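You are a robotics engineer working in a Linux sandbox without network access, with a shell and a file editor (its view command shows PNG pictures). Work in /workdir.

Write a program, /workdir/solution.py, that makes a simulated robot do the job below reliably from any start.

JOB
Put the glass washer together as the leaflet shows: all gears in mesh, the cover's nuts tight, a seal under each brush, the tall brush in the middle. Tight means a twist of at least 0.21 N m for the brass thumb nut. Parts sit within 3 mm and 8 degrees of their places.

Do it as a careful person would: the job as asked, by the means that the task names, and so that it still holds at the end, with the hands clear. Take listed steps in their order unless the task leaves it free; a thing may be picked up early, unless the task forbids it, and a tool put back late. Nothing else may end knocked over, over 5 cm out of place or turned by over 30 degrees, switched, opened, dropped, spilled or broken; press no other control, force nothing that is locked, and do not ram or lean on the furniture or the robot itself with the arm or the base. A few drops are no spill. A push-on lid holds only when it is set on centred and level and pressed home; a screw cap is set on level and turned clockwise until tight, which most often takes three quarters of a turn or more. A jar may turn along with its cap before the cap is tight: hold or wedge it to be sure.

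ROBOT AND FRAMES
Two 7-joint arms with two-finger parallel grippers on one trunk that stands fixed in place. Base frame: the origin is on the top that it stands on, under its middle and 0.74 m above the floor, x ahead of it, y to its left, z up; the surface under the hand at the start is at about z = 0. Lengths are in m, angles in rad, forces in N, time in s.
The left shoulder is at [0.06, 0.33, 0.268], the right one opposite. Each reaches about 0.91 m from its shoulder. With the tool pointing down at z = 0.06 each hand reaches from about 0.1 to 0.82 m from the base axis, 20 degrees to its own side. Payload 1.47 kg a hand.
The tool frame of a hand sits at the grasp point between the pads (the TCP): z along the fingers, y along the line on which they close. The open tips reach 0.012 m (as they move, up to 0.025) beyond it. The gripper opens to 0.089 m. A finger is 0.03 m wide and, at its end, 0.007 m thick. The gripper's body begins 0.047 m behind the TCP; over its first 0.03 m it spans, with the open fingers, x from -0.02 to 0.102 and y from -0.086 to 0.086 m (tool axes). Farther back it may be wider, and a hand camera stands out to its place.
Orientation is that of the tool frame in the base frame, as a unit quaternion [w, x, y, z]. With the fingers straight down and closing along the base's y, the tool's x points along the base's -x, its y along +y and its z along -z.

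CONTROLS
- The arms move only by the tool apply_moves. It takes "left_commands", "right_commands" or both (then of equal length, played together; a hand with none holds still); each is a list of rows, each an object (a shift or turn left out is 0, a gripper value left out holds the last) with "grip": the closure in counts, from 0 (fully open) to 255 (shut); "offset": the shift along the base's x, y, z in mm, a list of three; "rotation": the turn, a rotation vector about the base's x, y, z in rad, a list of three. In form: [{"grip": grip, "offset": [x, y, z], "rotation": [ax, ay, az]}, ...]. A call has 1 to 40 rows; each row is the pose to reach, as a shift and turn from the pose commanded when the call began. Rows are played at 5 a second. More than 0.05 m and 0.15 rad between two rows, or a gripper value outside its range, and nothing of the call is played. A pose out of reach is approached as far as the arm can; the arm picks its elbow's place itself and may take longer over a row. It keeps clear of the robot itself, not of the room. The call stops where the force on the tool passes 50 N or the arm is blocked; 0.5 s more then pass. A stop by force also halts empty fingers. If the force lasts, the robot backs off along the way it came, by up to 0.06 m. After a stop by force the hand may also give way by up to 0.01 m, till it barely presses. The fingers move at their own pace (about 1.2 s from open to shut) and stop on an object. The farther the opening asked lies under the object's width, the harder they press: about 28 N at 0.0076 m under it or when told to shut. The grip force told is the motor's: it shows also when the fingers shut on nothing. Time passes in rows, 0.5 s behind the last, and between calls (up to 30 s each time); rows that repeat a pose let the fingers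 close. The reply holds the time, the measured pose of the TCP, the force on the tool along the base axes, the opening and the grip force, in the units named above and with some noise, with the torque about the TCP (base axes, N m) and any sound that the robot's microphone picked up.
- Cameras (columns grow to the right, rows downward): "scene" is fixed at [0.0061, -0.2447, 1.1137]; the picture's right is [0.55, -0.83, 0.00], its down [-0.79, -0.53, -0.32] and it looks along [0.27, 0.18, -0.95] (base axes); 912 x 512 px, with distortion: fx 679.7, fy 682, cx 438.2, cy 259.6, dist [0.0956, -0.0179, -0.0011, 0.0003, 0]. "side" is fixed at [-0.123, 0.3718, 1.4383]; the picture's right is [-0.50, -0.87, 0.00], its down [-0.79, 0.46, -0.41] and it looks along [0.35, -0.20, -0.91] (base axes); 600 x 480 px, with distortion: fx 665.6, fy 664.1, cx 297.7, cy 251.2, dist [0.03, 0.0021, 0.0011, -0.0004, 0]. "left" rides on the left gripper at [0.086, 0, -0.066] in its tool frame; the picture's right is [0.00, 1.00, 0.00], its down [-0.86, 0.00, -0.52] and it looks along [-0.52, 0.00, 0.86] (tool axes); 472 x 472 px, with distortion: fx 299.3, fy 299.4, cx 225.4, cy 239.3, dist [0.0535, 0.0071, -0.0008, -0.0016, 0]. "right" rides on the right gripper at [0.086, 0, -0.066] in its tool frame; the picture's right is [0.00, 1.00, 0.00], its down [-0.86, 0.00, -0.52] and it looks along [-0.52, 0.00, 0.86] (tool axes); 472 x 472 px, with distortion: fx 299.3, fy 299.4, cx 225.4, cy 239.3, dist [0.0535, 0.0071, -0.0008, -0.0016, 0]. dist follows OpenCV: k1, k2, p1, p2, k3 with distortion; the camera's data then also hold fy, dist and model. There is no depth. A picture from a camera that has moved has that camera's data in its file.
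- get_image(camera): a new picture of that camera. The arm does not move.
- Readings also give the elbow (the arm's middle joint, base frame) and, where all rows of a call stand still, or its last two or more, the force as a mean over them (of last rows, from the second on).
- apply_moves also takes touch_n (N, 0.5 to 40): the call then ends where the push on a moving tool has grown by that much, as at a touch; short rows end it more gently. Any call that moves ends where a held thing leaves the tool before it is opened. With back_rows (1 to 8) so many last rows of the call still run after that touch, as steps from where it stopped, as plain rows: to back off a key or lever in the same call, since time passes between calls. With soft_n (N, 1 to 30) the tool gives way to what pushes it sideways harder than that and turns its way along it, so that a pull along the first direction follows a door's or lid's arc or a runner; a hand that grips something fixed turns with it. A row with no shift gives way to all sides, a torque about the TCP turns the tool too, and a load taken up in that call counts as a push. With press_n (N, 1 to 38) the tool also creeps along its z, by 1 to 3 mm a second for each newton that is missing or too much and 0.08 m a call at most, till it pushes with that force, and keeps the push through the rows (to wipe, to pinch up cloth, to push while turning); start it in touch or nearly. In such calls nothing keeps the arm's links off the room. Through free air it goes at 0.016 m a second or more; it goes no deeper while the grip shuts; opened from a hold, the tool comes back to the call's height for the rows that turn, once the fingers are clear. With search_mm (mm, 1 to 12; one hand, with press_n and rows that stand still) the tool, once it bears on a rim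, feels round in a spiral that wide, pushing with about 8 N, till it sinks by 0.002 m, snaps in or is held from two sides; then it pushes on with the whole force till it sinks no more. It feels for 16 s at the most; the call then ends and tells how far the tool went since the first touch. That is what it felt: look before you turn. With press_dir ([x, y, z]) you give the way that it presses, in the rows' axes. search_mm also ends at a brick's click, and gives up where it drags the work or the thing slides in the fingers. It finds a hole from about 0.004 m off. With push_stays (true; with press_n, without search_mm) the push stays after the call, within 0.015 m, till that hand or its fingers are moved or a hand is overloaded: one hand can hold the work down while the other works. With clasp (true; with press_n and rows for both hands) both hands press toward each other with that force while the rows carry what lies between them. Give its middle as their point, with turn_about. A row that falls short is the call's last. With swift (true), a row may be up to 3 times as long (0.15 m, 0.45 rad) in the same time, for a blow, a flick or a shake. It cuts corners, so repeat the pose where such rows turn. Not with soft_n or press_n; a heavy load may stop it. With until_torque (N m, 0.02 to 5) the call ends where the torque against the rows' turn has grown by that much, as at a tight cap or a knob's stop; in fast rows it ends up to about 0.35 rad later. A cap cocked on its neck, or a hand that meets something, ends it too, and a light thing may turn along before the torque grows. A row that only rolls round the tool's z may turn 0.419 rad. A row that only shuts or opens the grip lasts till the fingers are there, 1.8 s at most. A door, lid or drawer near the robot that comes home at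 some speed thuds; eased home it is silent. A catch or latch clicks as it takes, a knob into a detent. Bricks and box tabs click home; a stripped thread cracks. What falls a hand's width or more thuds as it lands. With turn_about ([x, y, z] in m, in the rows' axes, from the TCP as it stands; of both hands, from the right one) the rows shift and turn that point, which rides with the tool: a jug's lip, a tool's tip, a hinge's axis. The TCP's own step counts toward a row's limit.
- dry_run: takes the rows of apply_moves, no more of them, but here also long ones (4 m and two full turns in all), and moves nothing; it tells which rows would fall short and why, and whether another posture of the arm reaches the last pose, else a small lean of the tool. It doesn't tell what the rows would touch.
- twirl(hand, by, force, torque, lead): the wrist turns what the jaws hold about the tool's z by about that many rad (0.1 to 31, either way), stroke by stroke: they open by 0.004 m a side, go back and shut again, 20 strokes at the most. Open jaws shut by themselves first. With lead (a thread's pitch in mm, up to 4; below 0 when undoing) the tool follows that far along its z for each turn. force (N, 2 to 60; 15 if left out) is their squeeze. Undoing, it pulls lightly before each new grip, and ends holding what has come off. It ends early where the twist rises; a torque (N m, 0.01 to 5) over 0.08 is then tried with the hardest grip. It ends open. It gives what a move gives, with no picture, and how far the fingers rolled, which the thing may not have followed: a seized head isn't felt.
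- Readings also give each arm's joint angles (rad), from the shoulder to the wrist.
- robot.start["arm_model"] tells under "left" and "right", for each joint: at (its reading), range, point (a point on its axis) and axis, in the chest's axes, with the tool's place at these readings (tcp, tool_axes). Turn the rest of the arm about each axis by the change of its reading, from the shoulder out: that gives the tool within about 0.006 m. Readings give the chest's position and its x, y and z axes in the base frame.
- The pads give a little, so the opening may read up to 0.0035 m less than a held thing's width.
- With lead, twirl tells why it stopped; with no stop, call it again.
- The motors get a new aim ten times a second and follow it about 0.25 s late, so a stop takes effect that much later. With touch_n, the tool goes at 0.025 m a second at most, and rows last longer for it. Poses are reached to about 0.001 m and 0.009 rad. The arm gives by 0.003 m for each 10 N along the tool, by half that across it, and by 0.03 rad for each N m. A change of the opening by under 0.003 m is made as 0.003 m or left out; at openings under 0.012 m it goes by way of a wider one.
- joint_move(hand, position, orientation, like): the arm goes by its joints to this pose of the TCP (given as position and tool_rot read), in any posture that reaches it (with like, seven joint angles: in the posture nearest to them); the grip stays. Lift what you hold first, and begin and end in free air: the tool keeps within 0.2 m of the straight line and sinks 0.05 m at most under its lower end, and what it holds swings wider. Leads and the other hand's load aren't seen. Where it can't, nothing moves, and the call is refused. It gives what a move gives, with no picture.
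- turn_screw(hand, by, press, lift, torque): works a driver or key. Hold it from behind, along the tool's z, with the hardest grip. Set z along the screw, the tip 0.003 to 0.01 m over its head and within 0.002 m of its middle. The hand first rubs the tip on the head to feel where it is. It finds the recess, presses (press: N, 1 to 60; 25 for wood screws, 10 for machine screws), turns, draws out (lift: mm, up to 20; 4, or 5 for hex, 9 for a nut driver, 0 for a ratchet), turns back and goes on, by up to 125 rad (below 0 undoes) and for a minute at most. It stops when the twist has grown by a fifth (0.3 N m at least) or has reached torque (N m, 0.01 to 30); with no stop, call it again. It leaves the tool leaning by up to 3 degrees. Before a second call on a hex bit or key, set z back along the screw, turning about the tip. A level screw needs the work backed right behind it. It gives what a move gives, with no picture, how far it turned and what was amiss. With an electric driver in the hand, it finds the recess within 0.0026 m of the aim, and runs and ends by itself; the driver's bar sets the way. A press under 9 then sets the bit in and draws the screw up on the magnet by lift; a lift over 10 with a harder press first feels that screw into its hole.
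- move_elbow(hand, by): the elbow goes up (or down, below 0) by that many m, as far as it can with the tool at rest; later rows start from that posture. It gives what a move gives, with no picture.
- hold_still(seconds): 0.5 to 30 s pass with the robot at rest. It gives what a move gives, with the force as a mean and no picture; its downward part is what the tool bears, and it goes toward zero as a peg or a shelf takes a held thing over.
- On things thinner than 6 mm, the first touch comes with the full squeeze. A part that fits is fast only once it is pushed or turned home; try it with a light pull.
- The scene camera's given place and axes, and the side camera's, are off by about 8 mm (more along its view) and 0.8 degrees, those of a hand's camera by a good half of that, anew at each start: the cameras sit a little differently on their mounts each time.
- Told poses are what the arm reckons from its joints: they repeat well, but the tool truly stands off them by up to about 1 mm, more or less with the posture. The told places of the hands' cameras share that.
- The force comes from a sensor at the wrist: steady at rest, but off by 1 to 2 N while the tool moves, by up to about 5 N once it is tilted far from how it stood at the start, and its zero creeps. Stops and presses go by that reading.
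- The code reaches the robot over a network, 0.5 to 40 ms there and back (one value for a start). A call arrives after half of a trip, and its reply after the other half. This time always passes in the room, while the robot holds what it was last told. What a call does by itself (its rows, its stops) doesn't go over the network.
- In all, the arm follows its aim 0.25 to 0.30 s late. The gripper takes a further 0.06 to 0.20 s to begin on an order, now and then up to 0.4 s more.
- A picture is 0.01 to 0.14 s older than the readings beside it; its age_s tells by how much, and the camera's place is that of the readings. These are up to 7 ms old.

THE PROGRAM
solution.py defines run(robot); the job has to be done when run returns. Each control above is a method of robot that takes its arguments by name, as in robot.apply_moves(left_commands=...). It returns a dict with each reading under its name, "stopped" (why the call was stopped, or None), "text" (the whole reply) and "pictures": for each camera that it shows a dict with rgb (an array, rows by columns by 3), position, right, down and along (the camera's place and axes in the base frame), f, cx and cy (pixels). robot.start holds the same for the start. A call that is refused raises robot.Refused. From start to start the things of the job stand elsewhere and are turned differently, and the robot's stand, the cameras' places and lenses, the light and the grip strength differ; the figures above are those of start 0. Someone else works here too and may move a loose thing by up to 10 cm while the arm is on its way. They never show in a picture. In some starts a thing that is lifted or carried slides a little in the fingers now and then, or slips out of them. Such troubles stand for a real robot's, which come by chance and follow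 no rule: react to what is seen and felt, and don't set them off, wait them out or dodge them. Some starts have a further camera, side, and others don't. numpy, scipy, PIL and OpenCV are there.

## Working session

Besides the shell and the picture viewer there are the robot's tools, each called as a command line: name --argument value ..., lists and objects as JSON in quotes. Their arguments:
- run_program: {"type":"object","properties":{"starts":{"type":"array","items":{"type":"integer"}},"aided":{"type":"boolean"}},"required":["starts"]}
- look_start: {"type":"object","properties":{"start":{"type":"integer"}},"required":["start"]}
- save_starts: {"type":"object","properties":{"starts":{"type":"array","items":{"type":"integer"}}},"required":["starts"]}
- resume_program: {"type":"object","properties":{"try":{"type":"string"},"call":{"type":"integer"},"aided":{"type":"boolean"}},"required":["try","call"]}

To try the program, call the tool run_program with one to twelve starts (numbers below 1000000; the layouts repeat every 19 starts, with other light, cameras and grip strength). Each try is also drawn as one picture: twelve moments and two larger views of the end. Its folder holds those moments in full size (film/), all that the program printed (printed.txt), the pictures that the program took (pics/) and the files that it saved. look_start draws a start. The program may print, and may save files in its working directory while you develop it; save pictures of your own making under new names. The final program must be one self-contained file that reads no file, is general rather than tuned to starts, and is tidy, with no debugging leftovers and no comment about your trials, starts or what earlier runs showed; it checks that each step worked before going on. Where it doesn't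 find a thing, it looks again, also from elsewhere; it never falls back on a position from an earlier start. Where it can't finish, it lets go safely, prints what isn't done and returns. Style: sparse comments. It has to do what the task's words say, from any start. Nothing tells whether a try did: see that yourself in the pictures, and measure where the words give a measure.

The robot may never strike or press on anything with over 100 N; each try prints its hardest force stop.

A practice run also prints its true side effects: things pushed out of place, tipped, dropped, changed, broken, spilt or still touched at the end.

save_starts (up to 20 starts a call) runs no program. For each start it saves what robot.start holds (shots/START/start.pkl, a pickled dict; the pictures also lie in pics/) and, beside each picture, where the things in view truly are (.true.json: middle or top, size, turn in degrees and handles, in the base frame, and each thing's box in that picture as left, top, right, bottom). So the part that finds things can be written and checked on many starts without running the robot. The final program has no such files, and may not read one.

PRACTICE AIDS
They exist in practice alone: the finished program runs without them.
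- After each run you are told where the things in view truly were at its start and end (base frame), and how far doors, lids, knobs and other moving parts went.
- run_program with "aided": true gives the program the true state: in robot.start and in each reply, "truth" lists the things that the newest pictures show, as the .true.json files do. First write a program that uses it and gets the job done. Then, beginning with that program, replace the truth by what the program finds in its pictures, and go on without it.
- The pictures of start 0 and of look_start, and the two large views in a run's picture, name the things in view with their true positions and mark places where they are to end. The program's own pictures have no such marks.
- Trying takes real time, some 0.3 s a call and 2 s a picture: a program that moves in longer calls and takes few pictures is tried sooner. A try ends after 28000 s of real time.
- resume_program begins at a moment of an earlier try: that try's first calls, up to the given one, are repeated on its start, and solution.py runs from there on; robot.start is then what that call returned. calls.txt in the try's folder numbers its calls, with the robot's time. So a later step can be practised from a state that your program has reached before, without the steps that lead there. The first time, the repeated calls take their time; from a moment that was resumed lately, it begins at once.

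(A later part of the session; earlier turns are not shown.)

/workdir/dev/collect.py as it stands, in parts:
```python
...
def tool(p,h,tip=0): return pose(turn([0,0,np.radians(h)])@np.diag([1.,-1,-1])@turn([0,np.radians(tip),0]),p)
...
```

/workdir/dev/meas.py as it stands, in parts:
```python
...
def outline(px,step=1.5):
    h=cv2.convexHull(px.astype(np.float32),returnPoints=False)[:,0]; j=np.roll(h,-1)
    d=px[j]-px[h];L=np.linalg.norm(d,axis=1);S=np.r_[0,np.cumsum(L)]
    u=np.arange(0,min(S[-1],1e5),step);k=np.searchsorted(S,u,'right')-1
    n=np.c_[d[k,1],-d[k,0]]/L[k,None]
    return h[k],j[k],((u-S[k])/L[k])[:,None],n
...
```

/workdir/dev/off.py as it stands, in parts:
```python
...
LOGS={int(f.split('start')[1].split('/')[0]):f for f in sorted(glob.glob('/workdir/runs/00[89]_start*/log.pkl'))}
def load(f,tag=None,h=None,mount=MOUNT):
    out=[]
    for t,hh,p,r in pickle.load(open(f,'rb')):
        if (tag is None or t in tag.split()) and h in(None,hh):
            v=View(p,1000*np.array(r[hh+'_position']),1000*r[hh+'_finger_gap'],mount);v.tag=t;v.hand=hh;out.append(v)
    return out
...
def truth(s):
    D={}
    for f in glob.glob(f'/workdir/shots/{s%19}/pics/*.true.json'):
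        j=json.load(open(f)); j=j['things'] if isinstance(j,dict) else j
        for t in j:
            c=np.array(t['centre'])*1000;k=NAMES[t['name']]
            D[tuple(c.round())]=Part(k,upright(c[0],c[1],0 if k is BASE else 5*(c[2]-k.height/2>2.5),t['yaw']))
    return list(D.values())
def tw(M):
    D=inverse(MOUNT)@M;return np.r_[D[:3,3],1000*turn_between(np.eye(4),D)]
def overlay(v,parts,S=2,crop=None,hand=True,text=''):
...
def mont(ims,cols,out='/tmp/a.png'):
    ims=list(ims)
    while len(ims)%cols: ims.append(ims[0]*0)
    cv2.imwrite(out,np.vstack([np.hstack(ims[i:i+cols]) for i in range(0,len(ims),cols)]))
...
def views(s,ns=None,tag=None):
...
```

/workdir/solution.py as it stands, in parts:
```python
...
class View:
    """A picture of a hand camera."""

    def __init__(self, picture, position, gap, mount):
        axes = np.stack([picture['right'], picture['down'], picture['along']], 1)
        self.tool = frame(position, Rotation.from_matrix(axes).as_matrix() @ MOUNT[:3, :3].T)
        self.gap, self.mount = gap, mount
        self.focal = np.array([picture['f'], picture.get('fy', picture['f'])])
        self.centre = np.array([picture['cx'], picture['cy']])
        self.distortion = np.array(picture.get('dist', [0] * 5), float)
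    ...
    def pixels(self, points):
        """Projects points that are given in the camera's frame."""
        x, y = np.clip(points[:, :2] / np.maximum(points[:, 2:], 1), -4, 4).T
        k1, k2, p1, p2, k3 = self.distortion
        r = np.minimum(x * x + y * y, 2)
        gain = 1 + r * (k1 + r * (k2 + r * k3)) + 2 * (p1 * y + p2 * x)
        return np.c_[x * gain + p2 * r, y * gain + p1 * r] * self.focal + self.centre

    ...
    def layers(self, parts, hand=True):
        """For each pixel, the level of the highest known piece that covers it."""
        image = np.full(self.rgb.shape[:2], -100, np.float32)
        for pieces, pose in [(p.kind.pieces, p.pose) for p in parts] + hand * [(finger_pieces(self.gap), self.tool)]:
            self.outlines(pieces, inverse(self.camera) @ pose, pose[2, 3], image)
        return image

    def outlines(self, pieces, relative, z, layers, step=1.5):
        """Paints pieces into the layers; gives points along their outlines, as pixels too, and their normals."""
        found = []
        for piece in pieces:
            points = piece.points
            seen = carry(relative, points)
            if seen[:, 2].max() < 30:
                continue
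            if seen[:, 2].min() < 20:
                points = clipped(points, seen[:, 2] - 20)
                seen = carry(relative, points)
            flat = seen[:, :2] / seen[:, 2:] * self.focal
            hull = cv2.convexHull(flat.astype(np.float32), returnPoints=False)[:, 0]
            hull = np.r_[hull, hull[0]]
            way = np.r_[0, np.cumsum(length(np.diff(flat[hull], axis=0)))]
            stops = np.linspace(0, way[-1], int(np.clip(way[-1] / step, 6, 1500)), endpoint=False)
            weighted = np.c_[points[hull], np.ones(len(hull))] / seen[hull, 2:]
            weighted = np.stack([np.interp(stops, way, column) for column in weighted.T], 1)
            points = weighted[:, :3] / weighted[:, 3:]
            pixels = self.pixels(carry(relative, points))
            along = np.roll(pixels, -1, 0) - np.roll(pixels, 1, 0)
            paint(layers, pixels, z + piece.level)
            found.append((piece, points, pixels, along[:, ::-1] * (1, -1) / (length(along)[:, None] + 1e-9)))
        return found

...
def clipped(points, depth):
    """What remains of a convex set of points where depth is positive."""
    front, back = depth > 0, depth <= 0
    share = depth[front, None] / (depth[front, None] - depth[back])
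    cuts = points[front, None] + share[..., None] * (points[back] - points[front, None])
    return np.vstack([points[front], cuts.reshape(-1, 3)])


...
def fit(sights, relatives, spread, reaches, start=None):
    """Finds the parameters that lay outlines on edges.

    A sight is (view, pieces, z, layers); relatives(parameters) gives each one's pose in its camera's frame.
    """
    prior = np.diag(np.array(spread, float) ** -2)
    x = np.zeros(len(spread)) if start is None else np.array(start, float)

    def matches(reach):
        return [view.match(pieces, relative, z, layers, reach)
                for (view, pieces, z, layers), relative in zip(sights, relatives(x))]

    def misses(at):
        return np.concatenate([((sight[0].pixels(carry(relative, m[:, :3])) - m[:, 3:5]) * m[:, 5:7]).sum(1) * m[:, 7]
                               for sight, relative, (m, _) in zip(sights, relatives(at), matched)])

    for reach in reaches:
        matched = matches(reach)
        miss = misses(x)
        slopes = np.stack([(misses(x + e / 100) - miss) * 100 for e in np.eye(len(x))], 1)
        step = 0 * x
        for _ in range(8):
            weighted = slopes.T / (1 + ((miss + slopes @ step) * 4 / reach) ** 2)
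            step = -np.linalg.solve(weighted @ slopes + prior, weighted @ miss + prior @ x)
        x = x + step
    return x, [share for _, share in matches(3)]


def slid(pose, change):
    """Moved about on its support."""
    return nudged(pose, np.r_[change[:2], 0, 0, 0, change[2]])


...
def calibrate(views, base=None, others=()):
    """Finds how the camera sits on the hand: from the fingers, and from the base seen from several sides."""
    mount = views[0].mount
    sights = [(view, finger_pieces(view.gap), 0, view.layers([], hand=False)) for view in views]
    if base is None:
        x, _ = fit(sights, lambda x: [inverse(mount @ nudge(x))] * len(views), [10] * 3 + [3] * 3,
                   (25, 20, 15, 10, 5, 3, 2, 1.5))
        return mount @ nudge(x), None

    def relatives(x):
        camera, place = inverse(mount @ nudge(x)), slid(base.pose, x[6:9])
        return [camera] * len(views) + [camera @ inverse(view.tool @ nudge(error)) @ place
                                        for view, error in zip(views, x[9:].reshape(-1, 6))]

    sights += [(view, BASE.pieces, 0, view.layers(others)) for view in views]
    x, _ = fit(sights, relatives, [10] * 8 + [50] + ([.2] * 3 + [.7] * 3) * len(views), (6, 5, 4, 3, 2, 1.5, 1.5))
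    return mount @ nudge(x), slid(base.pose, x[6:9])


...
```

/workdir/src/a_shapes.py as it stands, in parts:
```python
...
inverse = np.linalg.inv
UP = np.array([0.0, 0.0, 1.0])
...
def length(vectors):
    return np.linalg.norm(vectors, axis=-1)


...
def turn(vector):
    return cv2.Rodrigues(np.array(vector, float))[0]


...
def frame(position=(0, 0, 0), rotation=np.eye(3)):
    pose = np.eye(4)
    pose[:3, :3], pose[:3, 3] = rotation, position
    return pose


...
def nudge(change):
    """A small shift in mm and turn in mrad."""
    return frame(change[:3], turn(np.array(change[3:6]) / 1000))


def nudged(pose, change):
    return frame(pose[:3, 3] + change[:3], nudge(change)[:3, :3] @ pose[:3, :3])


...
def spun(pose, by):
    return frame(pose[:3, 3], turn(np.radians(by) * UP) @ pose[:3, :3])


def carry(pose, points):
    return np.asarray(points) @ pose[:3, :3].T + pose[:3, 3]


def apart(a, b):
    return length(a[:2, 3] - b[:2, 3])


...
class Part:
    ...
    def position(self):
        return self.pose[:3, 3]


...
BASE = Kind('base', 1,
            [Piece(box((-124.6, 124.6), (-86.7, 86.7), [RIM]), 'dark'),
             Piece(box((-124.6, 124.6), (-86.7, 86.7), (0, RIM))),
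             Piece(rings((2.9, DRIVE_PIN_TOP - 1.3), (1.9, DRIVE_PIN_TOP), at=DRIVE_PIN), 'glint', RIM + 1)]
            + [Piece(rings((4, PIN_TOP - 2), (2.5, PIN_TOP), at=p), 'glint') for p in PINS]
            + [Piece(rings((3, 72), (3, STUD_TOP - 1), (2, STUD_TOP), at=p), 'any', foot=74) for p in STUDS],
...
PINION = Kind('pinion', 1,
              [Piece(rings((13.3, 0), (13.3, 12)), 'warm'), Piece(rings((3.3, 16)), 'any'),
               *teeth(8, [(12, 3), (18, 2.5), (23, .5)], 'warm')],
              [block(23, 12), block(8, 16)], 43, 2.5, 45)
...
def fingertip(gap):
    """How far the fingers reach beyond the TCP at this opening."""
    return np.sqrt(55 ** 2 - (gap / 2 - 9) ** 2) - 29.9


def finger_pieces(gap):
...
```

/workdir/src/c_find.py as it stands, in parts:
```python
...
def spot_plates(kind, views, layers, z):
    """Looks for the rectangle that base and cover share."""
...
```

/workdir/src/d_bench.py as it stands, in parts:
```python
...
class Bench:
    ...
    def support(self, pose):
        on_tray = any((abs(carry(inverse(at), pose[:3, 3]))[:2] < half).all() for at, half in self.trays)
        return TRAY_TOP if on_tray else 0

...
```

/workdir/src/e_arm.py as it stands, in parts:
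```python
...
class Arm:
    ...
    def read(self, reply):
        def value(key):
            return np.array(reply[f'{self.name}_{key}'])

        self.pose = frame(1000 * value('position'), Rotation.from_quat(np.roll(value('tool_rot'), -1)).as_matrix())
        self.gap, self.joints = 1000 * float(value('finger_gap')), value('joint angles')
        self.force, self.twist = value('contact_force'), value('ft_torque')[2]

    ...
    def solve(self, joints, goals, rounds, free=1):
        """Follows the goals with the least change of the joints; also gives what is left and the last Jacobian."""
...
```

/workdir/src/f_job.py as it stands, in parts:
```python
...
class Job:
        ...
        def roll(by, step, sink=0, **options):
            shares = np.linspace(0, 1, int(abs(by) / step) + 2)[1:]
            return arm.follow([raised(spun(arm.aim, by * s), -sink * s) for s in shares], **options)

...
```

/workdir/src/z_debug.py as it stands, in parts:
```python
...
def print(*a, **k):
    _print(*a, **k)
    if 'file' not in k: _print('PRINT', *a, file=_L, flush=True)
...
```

View /tmp/a.png

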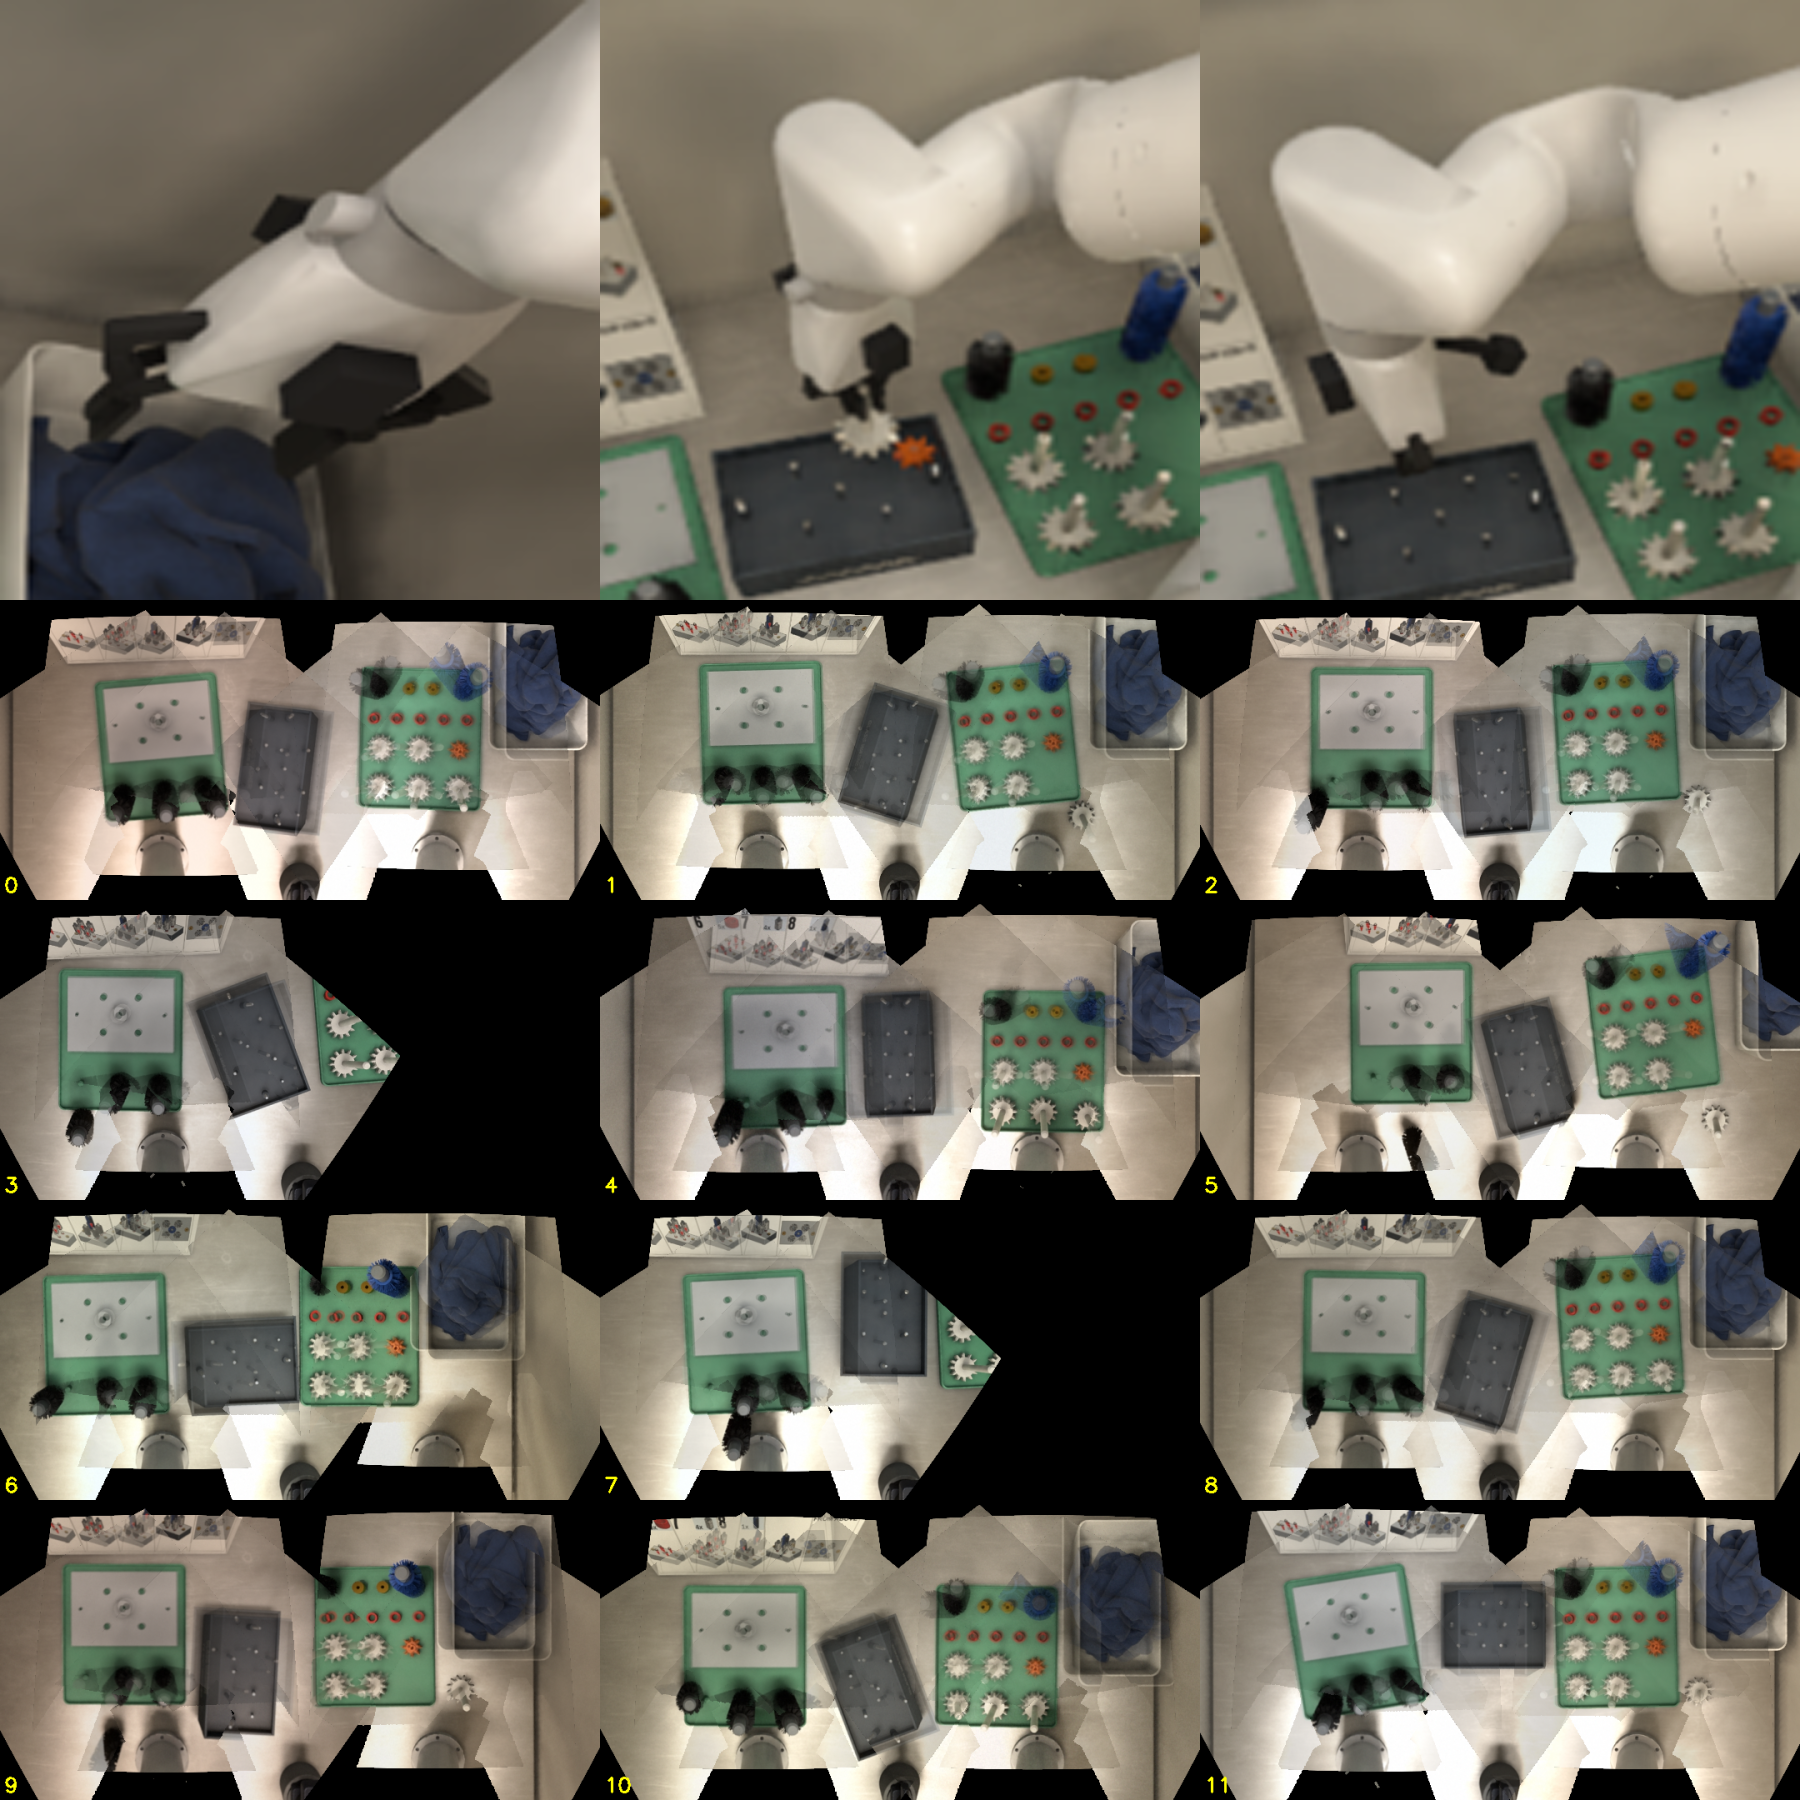

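```bash
cd /workdir
cp -r src src_v1; cat dev/v4.py; cat > src/b_vision.py <<'EOF'


# ---------------------------------------------------------------- measuring in pictures

MOUNT = frame((86.4, 0, -66), turn([0, -0.5436, 0]) @ turn(np.pi / 2 * UP))


@dataclass
class Trace:
    """Points along an outline, with their pixels and outward normals."""
    contrast: str
    points: np.ndarray
    pixels: np.ndarray
    normals: np.ndarray


class View:
    """A picture of a hand camera."""

    def __init__(self, picture, position, gap, mount):
        axes = np.stack([picture['right'], picture['down'], picture['along']], 1)
        self.tool = frame(position, Rotation.from_matrix(axes).as_matrix() @ MOUNT[:3, :3].T)
        self.gap, self.mount = gap, mount
        self.focal = np.array([picture['f'], picture.get('fy', picture['f'])])
        self.centre = np.array([picture['cx'], picture['cy']])
        self.distortion = np.array(picture.get('dist', [0] * 5), float)
        self.rgb = picture['rgb'].astype(np.float32)
        grey = self.rgb.mean(2)
        self.channels = {'any': self.rgb, 'dark': -grey, 'glint': 80 * np.log(grey + 10),
                         'fuzzy': cv2.GaussianBlur(-160 * np.log(grey + 20), (0, 0), 2),
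                         'warm': 1.5 * (self.rgb[..., 0] - grey)}

    @property
    def camera(self):
        return self.tool @ self.mount

    def pixels(self, points):
        """Projects points that are given in the camera's frame."""
        x, y = np.clip(points[:, :2] / np.maximum(points[:, 2:], 1), -4, 4).T
        k1, k2, p1, p2, k3 = self.distortion
        r = np.minimum(x * x + y * y, 2)
        gain = 1 + r * (k1 + r * (k2 + r * k3)) + 2 * (p1 * y + p2 * x)
        return np.c_[x * gain + p2 * r, y * gain + p1 * r] * self.focal + self.centre

    def project(self, points):
        return self.pixels(carry(inverse(self.camera), points))

    def layers(self, parts, hand=True):
        """For each pixel, the level of the highest known piece that covers it."""
        image = np.full(self.rgb.shape[:2], -100, np.float32)
        for pieces, pose in [(p.kind.pieces, p.pose) for p in parts] + hand * [(finger_pieces(self.gap), self.tool)]:
            self.outlines(pieces, inverse(self.camera) @ pose, pose[2, 3], image)
        return image

    def outlines(self, pieces, relative, z, layers, step=1.5):
        """Paints pieces into the layers; gives points along their outlines, as pixels too, and their normals."""
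        found = []
        for piece in pieces:
            points = piece.points
            seen = carry(relative, points)
            if seen[:, 2].max() < 30:
                continue
            if seen[:, 2].min() < 20:
                points = clipped(points, seen[:, 2] - 20)
                seen = carry(relative, points)
            flat = seen[:, :2] / seen[:, 2:] * self.focal
            hull = cv2.convexHull(flat.astype(np.float32), returnPoints=False)[:, 0]
            hull = np.r_[hull, hull[0]]
            way = np.r_[0, np.cumsum(length(np.diff(flat[hull], axis=0)))]
            stops = np.linspace(0, way[-1], int(np.clip(way[-1] / step, 6, 1500)), endpoint=False)
            weighted = np.c_[points[hull], np.ones(len(hull))] / seen[hull, 2:]
            weighted = np.stack([np.interp(stops, way, column) for column in weighted.T], 1)
            points = weighted[:, :3] / weighted[:, 3:]
            pixels = self.pixels(carry(relative, points))
            along = np.roll(pixels, -1, 0) - np.roll(pixels, 1, 0)
            paint(layers, pixels, z + piece.level)
            found.append((piece, points, pixels, along[:, ::-1] * (1, -1) / (length(along)[:, None] + 1e-9)))
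        return found

    def traces(self, pieces, relative, z, layers):
        """The outlines that nothing hides, one trace for each sort of contrast."""
        layers, rows = layers.copy(), {}
        for piece, points, pixels, normals in self.outlines(pieces, relative, z, layers):
            level = z + piece.level
            free = ((points[:, 2] > piece.foot) & (sample(layers, pixels + 2 * normals, np.inf) < level - .05)
                    & (sample(layers, pixels - 1.5 * normals, np.inf) < level + .05))
            if piece.contrast and free.any():
                rows.setdefault(piece.contrast, []).append(np.c_[points, pixels, normals][free])
        return [Trace(contrast, *np.hsplit(np.vstack(group), [3, 5])) for contrast, group in rows.items()]

    def steps(self, trace, shifts, width):
        """The step in the picture across each point of a trace, for rows of shifts."""
        inner, outer = (cv2.remap(self.channels[trace.contrast],
                                  (trace.pixels + side * width * trace.normals + shifts).astype(np.float32), None,
                                  cv2.INTER_LINEAR if width > 1 else cv2.INTER_CUBIC, borderMode=cv2.BORDER_REPLICATE)
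                        for side in (-1, 1))
        return length(inner - outer) / 1.7 if trace.contrast == 'any' else inner - outer

    def edges(self, trace, reach):
        """Offsets along the normals to the best edges nearby, and their weights."""
        weight = .2 if trace.contrast == 'fuzzy' else 1
        reach += 5 * (1 - weight)
        offsets = np.arange(-reach, reach + .01, .25)
        steps = self.steps(trace, offsets[:, None, None] * trace.normals, .75)
        peaks = (steps[1:-1] >= steps[:-2]) & (steps[1:-1] >= steps[2:])
        best = np.argmax(peaks * steps[1:-1] * np.exp(-.35 * (offsets[1:-1, None] / reach) ** 2), 0)
        columns = np.arange(len(best))
        before, top, after = (steps[best + k, columns] for k in range(3))
        fine = np.clip(.5 * (before - after) / np.minimum(before - 2 * top + after, -1e-6), -1, 1)
        return offsets[best + 1] + .25 * fine, weight * (peaks[best, columns] & (top > 4))

    def share(self, traces):
        """How much of the sharp outlines lies on edges."""
        edges = [self.edges(trace, 3) for trace in traces if trace.contrast != 'fuzzy']
        return np.concatenate([np.zeros(8)] + [weights * (abs(offsets) < 1.2) for offsets, weights in edges]).mean()


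def clipped(points, depth):
    """What remains of a convex set of points where depth is positive."""
    front, back = depth > 0, depth <= 0
    share = depth[front, None] / (depth[front, None] - depth[back])
    cuts = points[front, None] + share[..., None] * (points[back] - points[front, None])
    return np.vstack([points[front], cuts.reshape(-1, 3)])


def sample(image, pixels, outside=0):
    column, row = np.round(pixels).astype(int).T
    inside = (column > 1) & (row > 1) & (column < image.shape[1] - 2) & (row < image.shape[0] - 2)
    return np.where(inside, image[row * inside, column * inside], outside)


def paint(layers, outline, level):
    low = np.clip(outline.min(0), 0, layers.shape[::-1]).astype(int)
    high = np.clip(outline.max(0) + 2, 0, layers.shape[::-1]).astype(int)
    window = layers[low[1]:high[1], low[0]:high[0]]
    if window.size:
        mask = cv2.fillPoly(np.zeros(window.shape, np.uint8), [np.round(outline - low).astype(np.int32)], 1)
        window[(mask > 0) & (window < level)] = level


class Fit:
    """Finds the parameters that lay outlines on edges.

    A sight is (view, pieces, z, layers); relatives(parameters) gives each one's pose in its camera's frame.
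    """

    def __init__(self, sights, relatives, count):
        self.sights, self.relatives, self.x = sights, relatives, np.zeros(count)

    def traces(self):
        return [view.traces(pieces, relative, z, layers)
                for (view, pieces, z, layers), relative in zip(self.sights, self.relatives(self.x))]

    def flows(self):
        """Each trace with its view, and how its pixels move with each parameter."""
        nearby = [self.relatives(self.x + change / 100) for change in np.eye(len(self.x))]
        return [(view, trace, 100 * np.stack([view.pixels(carry(p, trace.points)) - trace.pixels for p in poses]))
                for (view, *_), traces, poses in zip(self.sights, self.traces(), zip(*nearby)) for trace in traces]

    def search(self, ranges):
        """Tries many values within the ranges, ever closer round the best ones."""
        flows = [(view, Trace(t.contrast, t.points[::k], t.pixels[::k], t.normals[::k]), flow[:, ::k], k ** .5)
                 for view, t, flow in self.flows() for k in [len(t.points) // 100 + 1]]
        dice, best = np.random.default_rng(0), np.zeros((30, len(self.x)))
        for size, width, count in ((1, 4, 70), (.2, 2, 30), (.07, 1.2, 20)):
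            trials = np.vstack([best, *(best + size * np.multiply(ranges, dice.uniform(-1, 1, (count, *best.shape))))])
            scores = sum(weight * np.tanh(view.steps(trace, np.tensordot(trials, flow, 1), width) / 25).sum(1)
                         for view, trace, flow, weight in flows)
            best = trials[np.argsort(-scores * np.ones(len(trials)), kind='stable')[:30]]
        self.x = self.x + best[0]
        return self

    def refine(self, spread, reaches=(4, 3, 2, 1.5)):
        """Robust least squares; the last unknown is how far blur swells all outlines."""
        prior = np.diag(np.r_[spread, .1] ** -2.0)
        for reach in reaches:
            rows = [np.zeros((0, len(prior) + 1))]
            for view, trace, flow in self.flows():
                offsets, weights = view.edges(trace, reach)
                rows.append(np.c_[(flow * trace.normals).sum(2).T, np.ones(len(offsets)), offsets] * weights[:, None])
            slopes, offsets = np.vstack(rows)[:, :-1], np.vstack(rows)[:, -1]
            step = np.zeros(len(prior))
            for _ in range(8):
                weighted = slopes.T / (1 + ((slopes @ step - offsets) * 3 / reach) ** 2)
                step = np.linalg.solve(weighted @ slopes + prior, weighted @ offsets - prior @ np.r_[self.x, 0])
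            self.x = self.x + step[:-1]
        return self

    def shares(self):
        return [view.share(traces) for (view, *_), traces in zip(self.sights, self.traces())]


def slid(pose, change):
    """Moved about on its support."""
    return nudged(pose, np.r_[change[:2], 0, 0, 0, change[2]])


def measure(view, part, others, slack):
    """Refines where a part stands; gives its pose and how well it matches."""
    kind = part.kind
    sight = view, kind.pieces, part.position[2], view.layers([other for other in others if other is not part])
    ranges = slack, slack, 1000 * min(slack / kind.radius, np.radians(kind.period / 2)) + .01
    fit = Fit([sight], lambda x: [inverse(view.camera) @ slid(part.pose, x)], 3).search(ranges).refine(ranges)
    return slid(part.pose, fit.x), fit.shares()[0]


def measure_held(view, load, ranges, spread):
    """Refines how a part lies between the pads: across and along the fingers, tipped and spun."""
    pads = frame((0, 0, fingertip(view.gap) - 8))

    def shifted(x):
        return pads @ nudge([x[0], x[4], x[1], 0, x[2], 0]) @ inverse(pads) @ load.pose @ nudge([0, 0, 0, 0, 0, x[3]])

    fit = Fit([(view, load.kind.pieces, 0, view.layers([]))], lambda x: [inverse(view.mount) @ shifted(x)], 5)
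    spin = 1500 / load.kind.radius if load.kind.period else .01
    fit.search((*ranges, spin, 0)).refine((*spread, spin, .1))
    return shifted(fit.x), fit.shares()[0]


def calibrate(views, base=None, others=()):
    """Finds how the camera sits on the hand: from the fingers, and from the base seen from several sides."""
    mount = views[0].mount
    sights = [(view, finger_pieces(view.gap), 0, view.layers([], hand=False)) for view in views]
    if base is None:
        fit = Fit(sights, lambda x: [inverse(mount @ nudge(x))] * len(views), 6)
        fit.search((12, 12, 24, 0, 0, 0)).search((2, 2, 4, 0, 0, 25)).refine([10] * 3 + [3] * 3)
        return mount @ nudge(fit.x), None

    def relatives(x):
        camera, place = inverse(mount @ nudge(x)), slid(base.pose, x[6:9])
        return [camera] * len(views) + [camera @ inverse(view.tool @ nudge(error)) @ place
                                        for view, error in zip(views, x[9:].reshape(-1, 6))]

    sights += [(view, BASE.pieces, 0, view.layers(others)) for view in views]
    spread = [10] * 8 + [50] + ([.2] * 3 + [.7] * 3) * len(views)
    x = Fit(sights, relatives, len(spread)).refine(spread, (6, 5, 4, 3, 2, 1.5, 1.5)).x
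    return mount @ nudge(x), slid(base.pose, x[6:9])
EOF
grep -n "on_plane" src/*.py
cat > /tmp/t.py <<'EOF'
exec(open('/workdir/dev/off.py').read())
S=[(s,list(views(s).values())[:4]) for s in (19,20,22,26,33,35)]+[(s,load(f,'survey')) for s,f in sorted(LOGS.items())]
for s,V in S:
    out=[];t=time.time()
    for h in ('left','right'):
        W=[v for v in V if v.hand==h]
        if not W: continue
        ms=[]
        for v in W: v.mount=MOUNT;ms.append(calibrate([v])[0])
        for v in W: v.mount=ms[0]
        out.append(f"{tw(ms[0])[:3]} sp {np.ptp([tw(m)[:3] for m in ms],axis=0).max():.1f} sh {W[0].share(W[0].traces(finger_pieces(W[0].gap),inverse(ms[0]),0,W[0].layers([],False))):.2f}")
    L=[v.layers([]) for v in V];T=[p for p in truth(s) if p.kind is BASE][0];r=[]
    for pose in spot_plates(BASE,V,L,0):
        P=Part(BASE,pose);pts=carry(pose,BASE.pieces[1].points)
        w=[(sample(l,v.project(pts),np.inf)<pts[:,2]).mean()**3/length(v.camera[:3,3]-P.position) for v,l in zip(V,L)]
        p,sh=measure(V[np.argmax(w)],P,[],10);r.append('%.0f:%.2f'%(apart(p,T.pose),sh))
    print(s,*out,*r,'%.1fs'%(time.time()-t))
EOF
export OMP_NUM_THREADS=1 OPENBLAS_NUM_THREADS=1; python /tmp/t.py
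```

```text
from off import *
from scipy.optimize import minimize
def gear(p):
    R,w0,rm,wm,rt,wt,c,wr,sr,sc,sh,H=p
    return [Piece(rings((R,0),(R,H)),'any'),Piece(rings((sr,H),(sr,sh-sc),(5,sh)),'any')]+teeth(12,[(22,w0,c),(22,w0,H-c),(22,wr,H),(22,wr,0),(rm,wm,c),(rm,wm,H-c),(rt,wt,c),(rt,wt,H-c),(rt-1,.3,0),(rt-1,.3,H)],'any')
def pinion(p):
    R,w0,rm,wm,rt,wt,c,wr,hr,hz,H=p
    return [Piece(rings((R,0),(R,H)),'warm'),Piece(rings((hr,hz)),'any')]+teeth(8,[(12,w0,c),(12,w0,H-c),(12,wr,H),(12,wr,0),(rm,wm,c),(rm,wm,H-c),(rt,wt,c),(rt,wt,H-c),(rt-1,.3,0),(rt-1,.3,H)],'warm')
def nut(p): return [Piece(rings((p[0],p[1]),(p[0],p[2])),'warm'),Piece(rings((p[3],p[2]+.1)),'dark')]
def seal(p): return [Piece(rings((p[0],p[1]),(p[0],p[2])),'warm')]
def br(p): return [Piece(rings((p[0],p[1]),(p[0],p[2])),'fuzzy'),Piece(rings((p[3],p[4]),(p[3],p[5]),(p[6],p[7])),'any')]
V=[(v,s) for s,f in LOGS.items() for h in('left','right') if (s,h) in MOUNTS and s in(0,1,2,4,5,8,10,11,15,16) for v in load(f,'near far base',h,MOUNTS[s,h])]
ims=[]
for k,fn,p in((GEAR,gear,[23,3,28.5,2.7,33,.7,2,1,7,2,85,12]),(PINION,pinion,[13.3,3,18,2.5,23,.5,2,1,3.3,16,12]),(NUT,nut,[13.8,4,15.3,4.15]),(SEAL,seal,[12.5,0,10]),(SHORT_BRUSH,br,[23,5,86,11,90,108,9,110]),(TALL_BRUSH,br,[23,5,126,11,130,148,9,150])):
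    p=np.array(p,float);k.pieces=fn(p);S=[]
    for v,s in V:
        T=fulltruth(s)
        for q in T:
            d=length(v.camera[:3,3]-q.position)
            if q.kind is k and d<330 and (abs(v.project(q.position+np.outer([0,k.height],UP))-236)<200).all(): S.append((d,v,q,T))
    S=sorted(S,key=lambda a:a[0])[:24];S=[(v,q,T,v.layers([o for o in T if o is not q])) for d,v,q,T in S]
    def cost(p):
        pcs=fn(p);e=[]
        for v,q,T,L in S:
            rel=inverse(v.camera)@q.pose;m,_=v.match(pcs,rel,q.position[2],L,3);e.append(((v.pixels(carry(rel,m[:,:3]))-m[:,3:5])*m[:,5:7]).sum(1)*np.maximum(m[:,7],.4))
        e=np.concatenate(e);return (e*e/(e*e+.5)).mean()
    p0=p.copy();c0=None
    for it,st in enumerate((.8,.5,.3,.2,.1)):
        k.pieces=fn(p);sh=[];err=[]
        for v,q,T,L in S:
            if it==0:q.true=q.pose
            q.pose,a=measure([v],q,T,2);sh.append(a);err.append(v.tool[:3,:2].T@(q.pose-q.true)[:3,3])
        c=cost(p);c0=c0 or c
        for i in range(len(p)):
            for d in(st,-st):
                for _ in range(4):
                    n=p.copy();n[i]+=d;cn=cost(n)
                    if cn<c-3e-4:p,c=n,cn
                    else:break
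    print(k.name,len(S),p,'%.3f %.3f'%(c0,c),'share',np.percentile(sh,[0,20,50]),'err',np.median(err,0),np.std(err,0))
    ims+=[overlay(v,T,4,(q.position+UP*k.height/2,440),False) for v,q,T,L in S[:2]]
mont(ims,4)
19 [-4.85  5.83 11.06] sp 0.1 sh 0.82 [2.09 2.5  2.38] sp 0.0 sh 0.97 4:0.93 305:0.49 4:0.93 18:0.59 289:0.28 0.6s
20 [ 0.88 -1.98  1.26] sp 0.1 sh 0.90 [ -2.61  -0.61 -10.47] sp 0.0 sh 0.96 3:0.90 330:0.48 329:0.50 315:0.24 314:0.26 0.5s
22 [3.67 0.68 7.81] sp 0.1 sh 0.82 [-2.61 -6.   -0.77] sp 0.1 sh 0.96 2:0.94 290:0.44 13:0.55 6:0.65 604:0.55 0.5s
26 [-2.68 -2.47  4.56] sp 0.0 sh 0.93 [ 4.23 -2.34  6.84] sp 0.1 sh 0.96 0:0.95 313:0.53 298:0.37 313:0.53 25:0.50 0.5s
33 [ 3.28  1.63 -9.82] sp 0.0 sh 0.83 [-2.59 -1.73 -8.05] sp 0.2 sh 0.94 1:0.79 28:0.35 572:0.56 1:0.79 29:0.39 0.5s
35 [5.48 2.3  1.93] sp 0.2 sh 0.91 [1.91 2.66 5.03] sp 0.0 sh 0.95 2:0.90 317:0.43 346:0.45 285:0.41 24:0.31 0.5s
0 [-4.37  2.   -5.4 ] sp 31.6 sh 0.88 [ 1.61  1.93 12.78] sp 18.8 sh 0.96 3:0.97 307:0.55 328:0.24 290:0.18 295:0.26 0.6s
1 [ 0.54 -3.46 -0.52] sp 16.1 sh 0.91 [-0.17  1.69 -0.44] sp 18.0 sh 0.96 1:0.93 1:0.93 326:0.54 329:0.65 348:0.46 0.6s
2 [-0.21  0.23  4.73] sp 33.9 sh 0.94 [ 0.37 -1.68 -4.49] sp 17.5 sh 0.95 1:0.93 324:0.50 349:0.27 321:0.44 313:0.29 0.6s
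3 [-1.63  2.08 -1.75] sp 19.7 sh 0.88 4:0.91 298:0.55 293:0.44 298:0.55 12:0.48 0.4s
4 [ 2.38 -4.08 -2.51] sp 20.1 sh 0.81 [-0.63  1.4  -0.05] sp 20.1 sh 0.97 3:0.94 286:0.47 314:0.30 5:0.76 4:0.48 0.6s
5 [-3.16 -1.31  0.68] sp 37.4 sh 0.86 [3.17 0.13 9.34] sp 18.7 sh 0.85 331:0.52 1:0.93 303:0.61 334:0.57 3:0.69 0.6s
6 [-1.16 -2.99  0.17] sp 16.3 sh 0.88 [-4.32 -3.49  2.31] sp 17.8 sh 0.93 316:0.32 1:0.90 12:0.63 307:0.48 331:0.56 0.5s
7 [-0.6   1.67  0.26] sp 18.6 sh 0.94 315:0.49 330:0.30 310:0.43 2:0.97 313:0.26 0.4s
8 [ 3.41 -2.88  2.22] sp 48.0 sh 0.89 [ 1.81 -0.74  2.31] sp 16.5 sh 0.96 1:0.97 308:0.43 313:0.45 337:0.26 3:0.48 0.6s
9 [-3.54  0.12 -2.39] sp 21.3 sh 0.93 [-2.25 -7.4  -2.11] sp 16.3 sh 0.96 2:0.98 288:0.44 12:0.41 271:0.27 631:0.37 0.5s
10 [-4.55 -0.05  4.81] sp 19.9 sh 0.92 [4.16 1.89 1.84] sp 19.0 sh 0.96 328:0.51 1:0.93 322:0.44 582:0.66 4:0.69 0.6s
11 [  0.54  -3.44 -10.72] sp 19.4 sh 0.95 [ 1.11 -1.93  4.92] sp 16.9 sh 0.97 1:0.95 343:0.44 365:0.25 25:0.60 344:0.55 0.6s
14 [ 1.77 -0.32  2.51] sp 30.6 sh 0.84 [ 2.32  3.12 -8.45] sp 18.6 sh 0.95 1:0.86 326:0.35 550:0.43 343:0.43 1:0.86 0.5s
15 [ 0.55 -0.61  3.82] sp 18.0 sh 0.95 [ 1.62 -4.13  3.07] sp 16.7 sh 0.95 2:0.86 319:0.42 2:0.88 343:0.28 324:0.44 0.6s
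16 [2.14 2.6  6.68] sp 17.7 sh 0.88 [ 1.16 -0.99 -3.23] sp 21.1 sh 0.96 1:0.94 318:0.41 4:0.68 339:0.40 21:0.49 0.6s
```

```bash
cd /workdir && cat > /tmp/t.py <<'EOF'
exec(open('/workdir/dev/off.py').read())
for v in load(LOGS[0],'survey'): print(v.gap,tw(calibrate([v])[0]))
ims=[]
for s,ns in ((33,(107,115)),(26,(92,100)),(22,(302,311,521,529))):
  V=views(s)
  for n in ns:
    v=V[min(V,key=lambda k:abs(k-n))]
    if v.load:
        g,sh=measure_held(v,v.load,(3,0,0),(3,.01,.1));print(s,v.n,(g-v.load.pose)[:3,3],sh)
        P=Part(v.load.kind,v.tool@g)
    else:
        P=min(v.parts,key=lambda p:apart(p.pose,v.tool));old=P.pose
        P.pose,sh=measure(v,P,v.parts,6);print(s,v.n,P.position,sh)
    ims.append(overlay(v,[P],4 if P.kind is PINION else 6,(P.position+[0,0,8],480),text=f'{s} {v.n}'))
mont(ims,4)
EOF
export OMP_NUM_THREADS=1 OPENBLAS_NUM_THREADS=1; python /tmp/t.py
```

```text
88.9 [-4.37  2.   -5.4  -0.48  0.75 -2.25]
0.0 [-4.11  3.22  5.63 -0.01 -0.14 -0.03]
0.0 [ -5.    -0.36 -26.    -0.06   0.08  -0.01]
88.9 [ 1.61  1.93 12.78 -1.98  2.49  6.03]
0.0 [ 2.07 -0.05 -3.17  0.04  0.16  0.21]
0.0 [ 2.1  -0.38 -6.04 -0.07  0.04  0.04]
33 107 [ 279.87 -233.72    5.  ] 0.7255639097744361
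33 115 [ 0.71 -0.12 -0.  ] 0.6884057971014492
26 92 [ 377.28 -329.2     5.  ] 0.6797153024911032
26 100 [ 1.31 -0.07 -0.  ] 0.5993485342019544
22 302 [ 522.52 -194.87    5.  ] 0.8496732026143791
22 311 [-0.27 -0.    0.  ] 0.9041095890410958
22 521 [ 455.14 -226.96    5.  ] 0.8839285714285714
22 529 [ 0.05 -0.    0.  ] 0.34523809523809523
```

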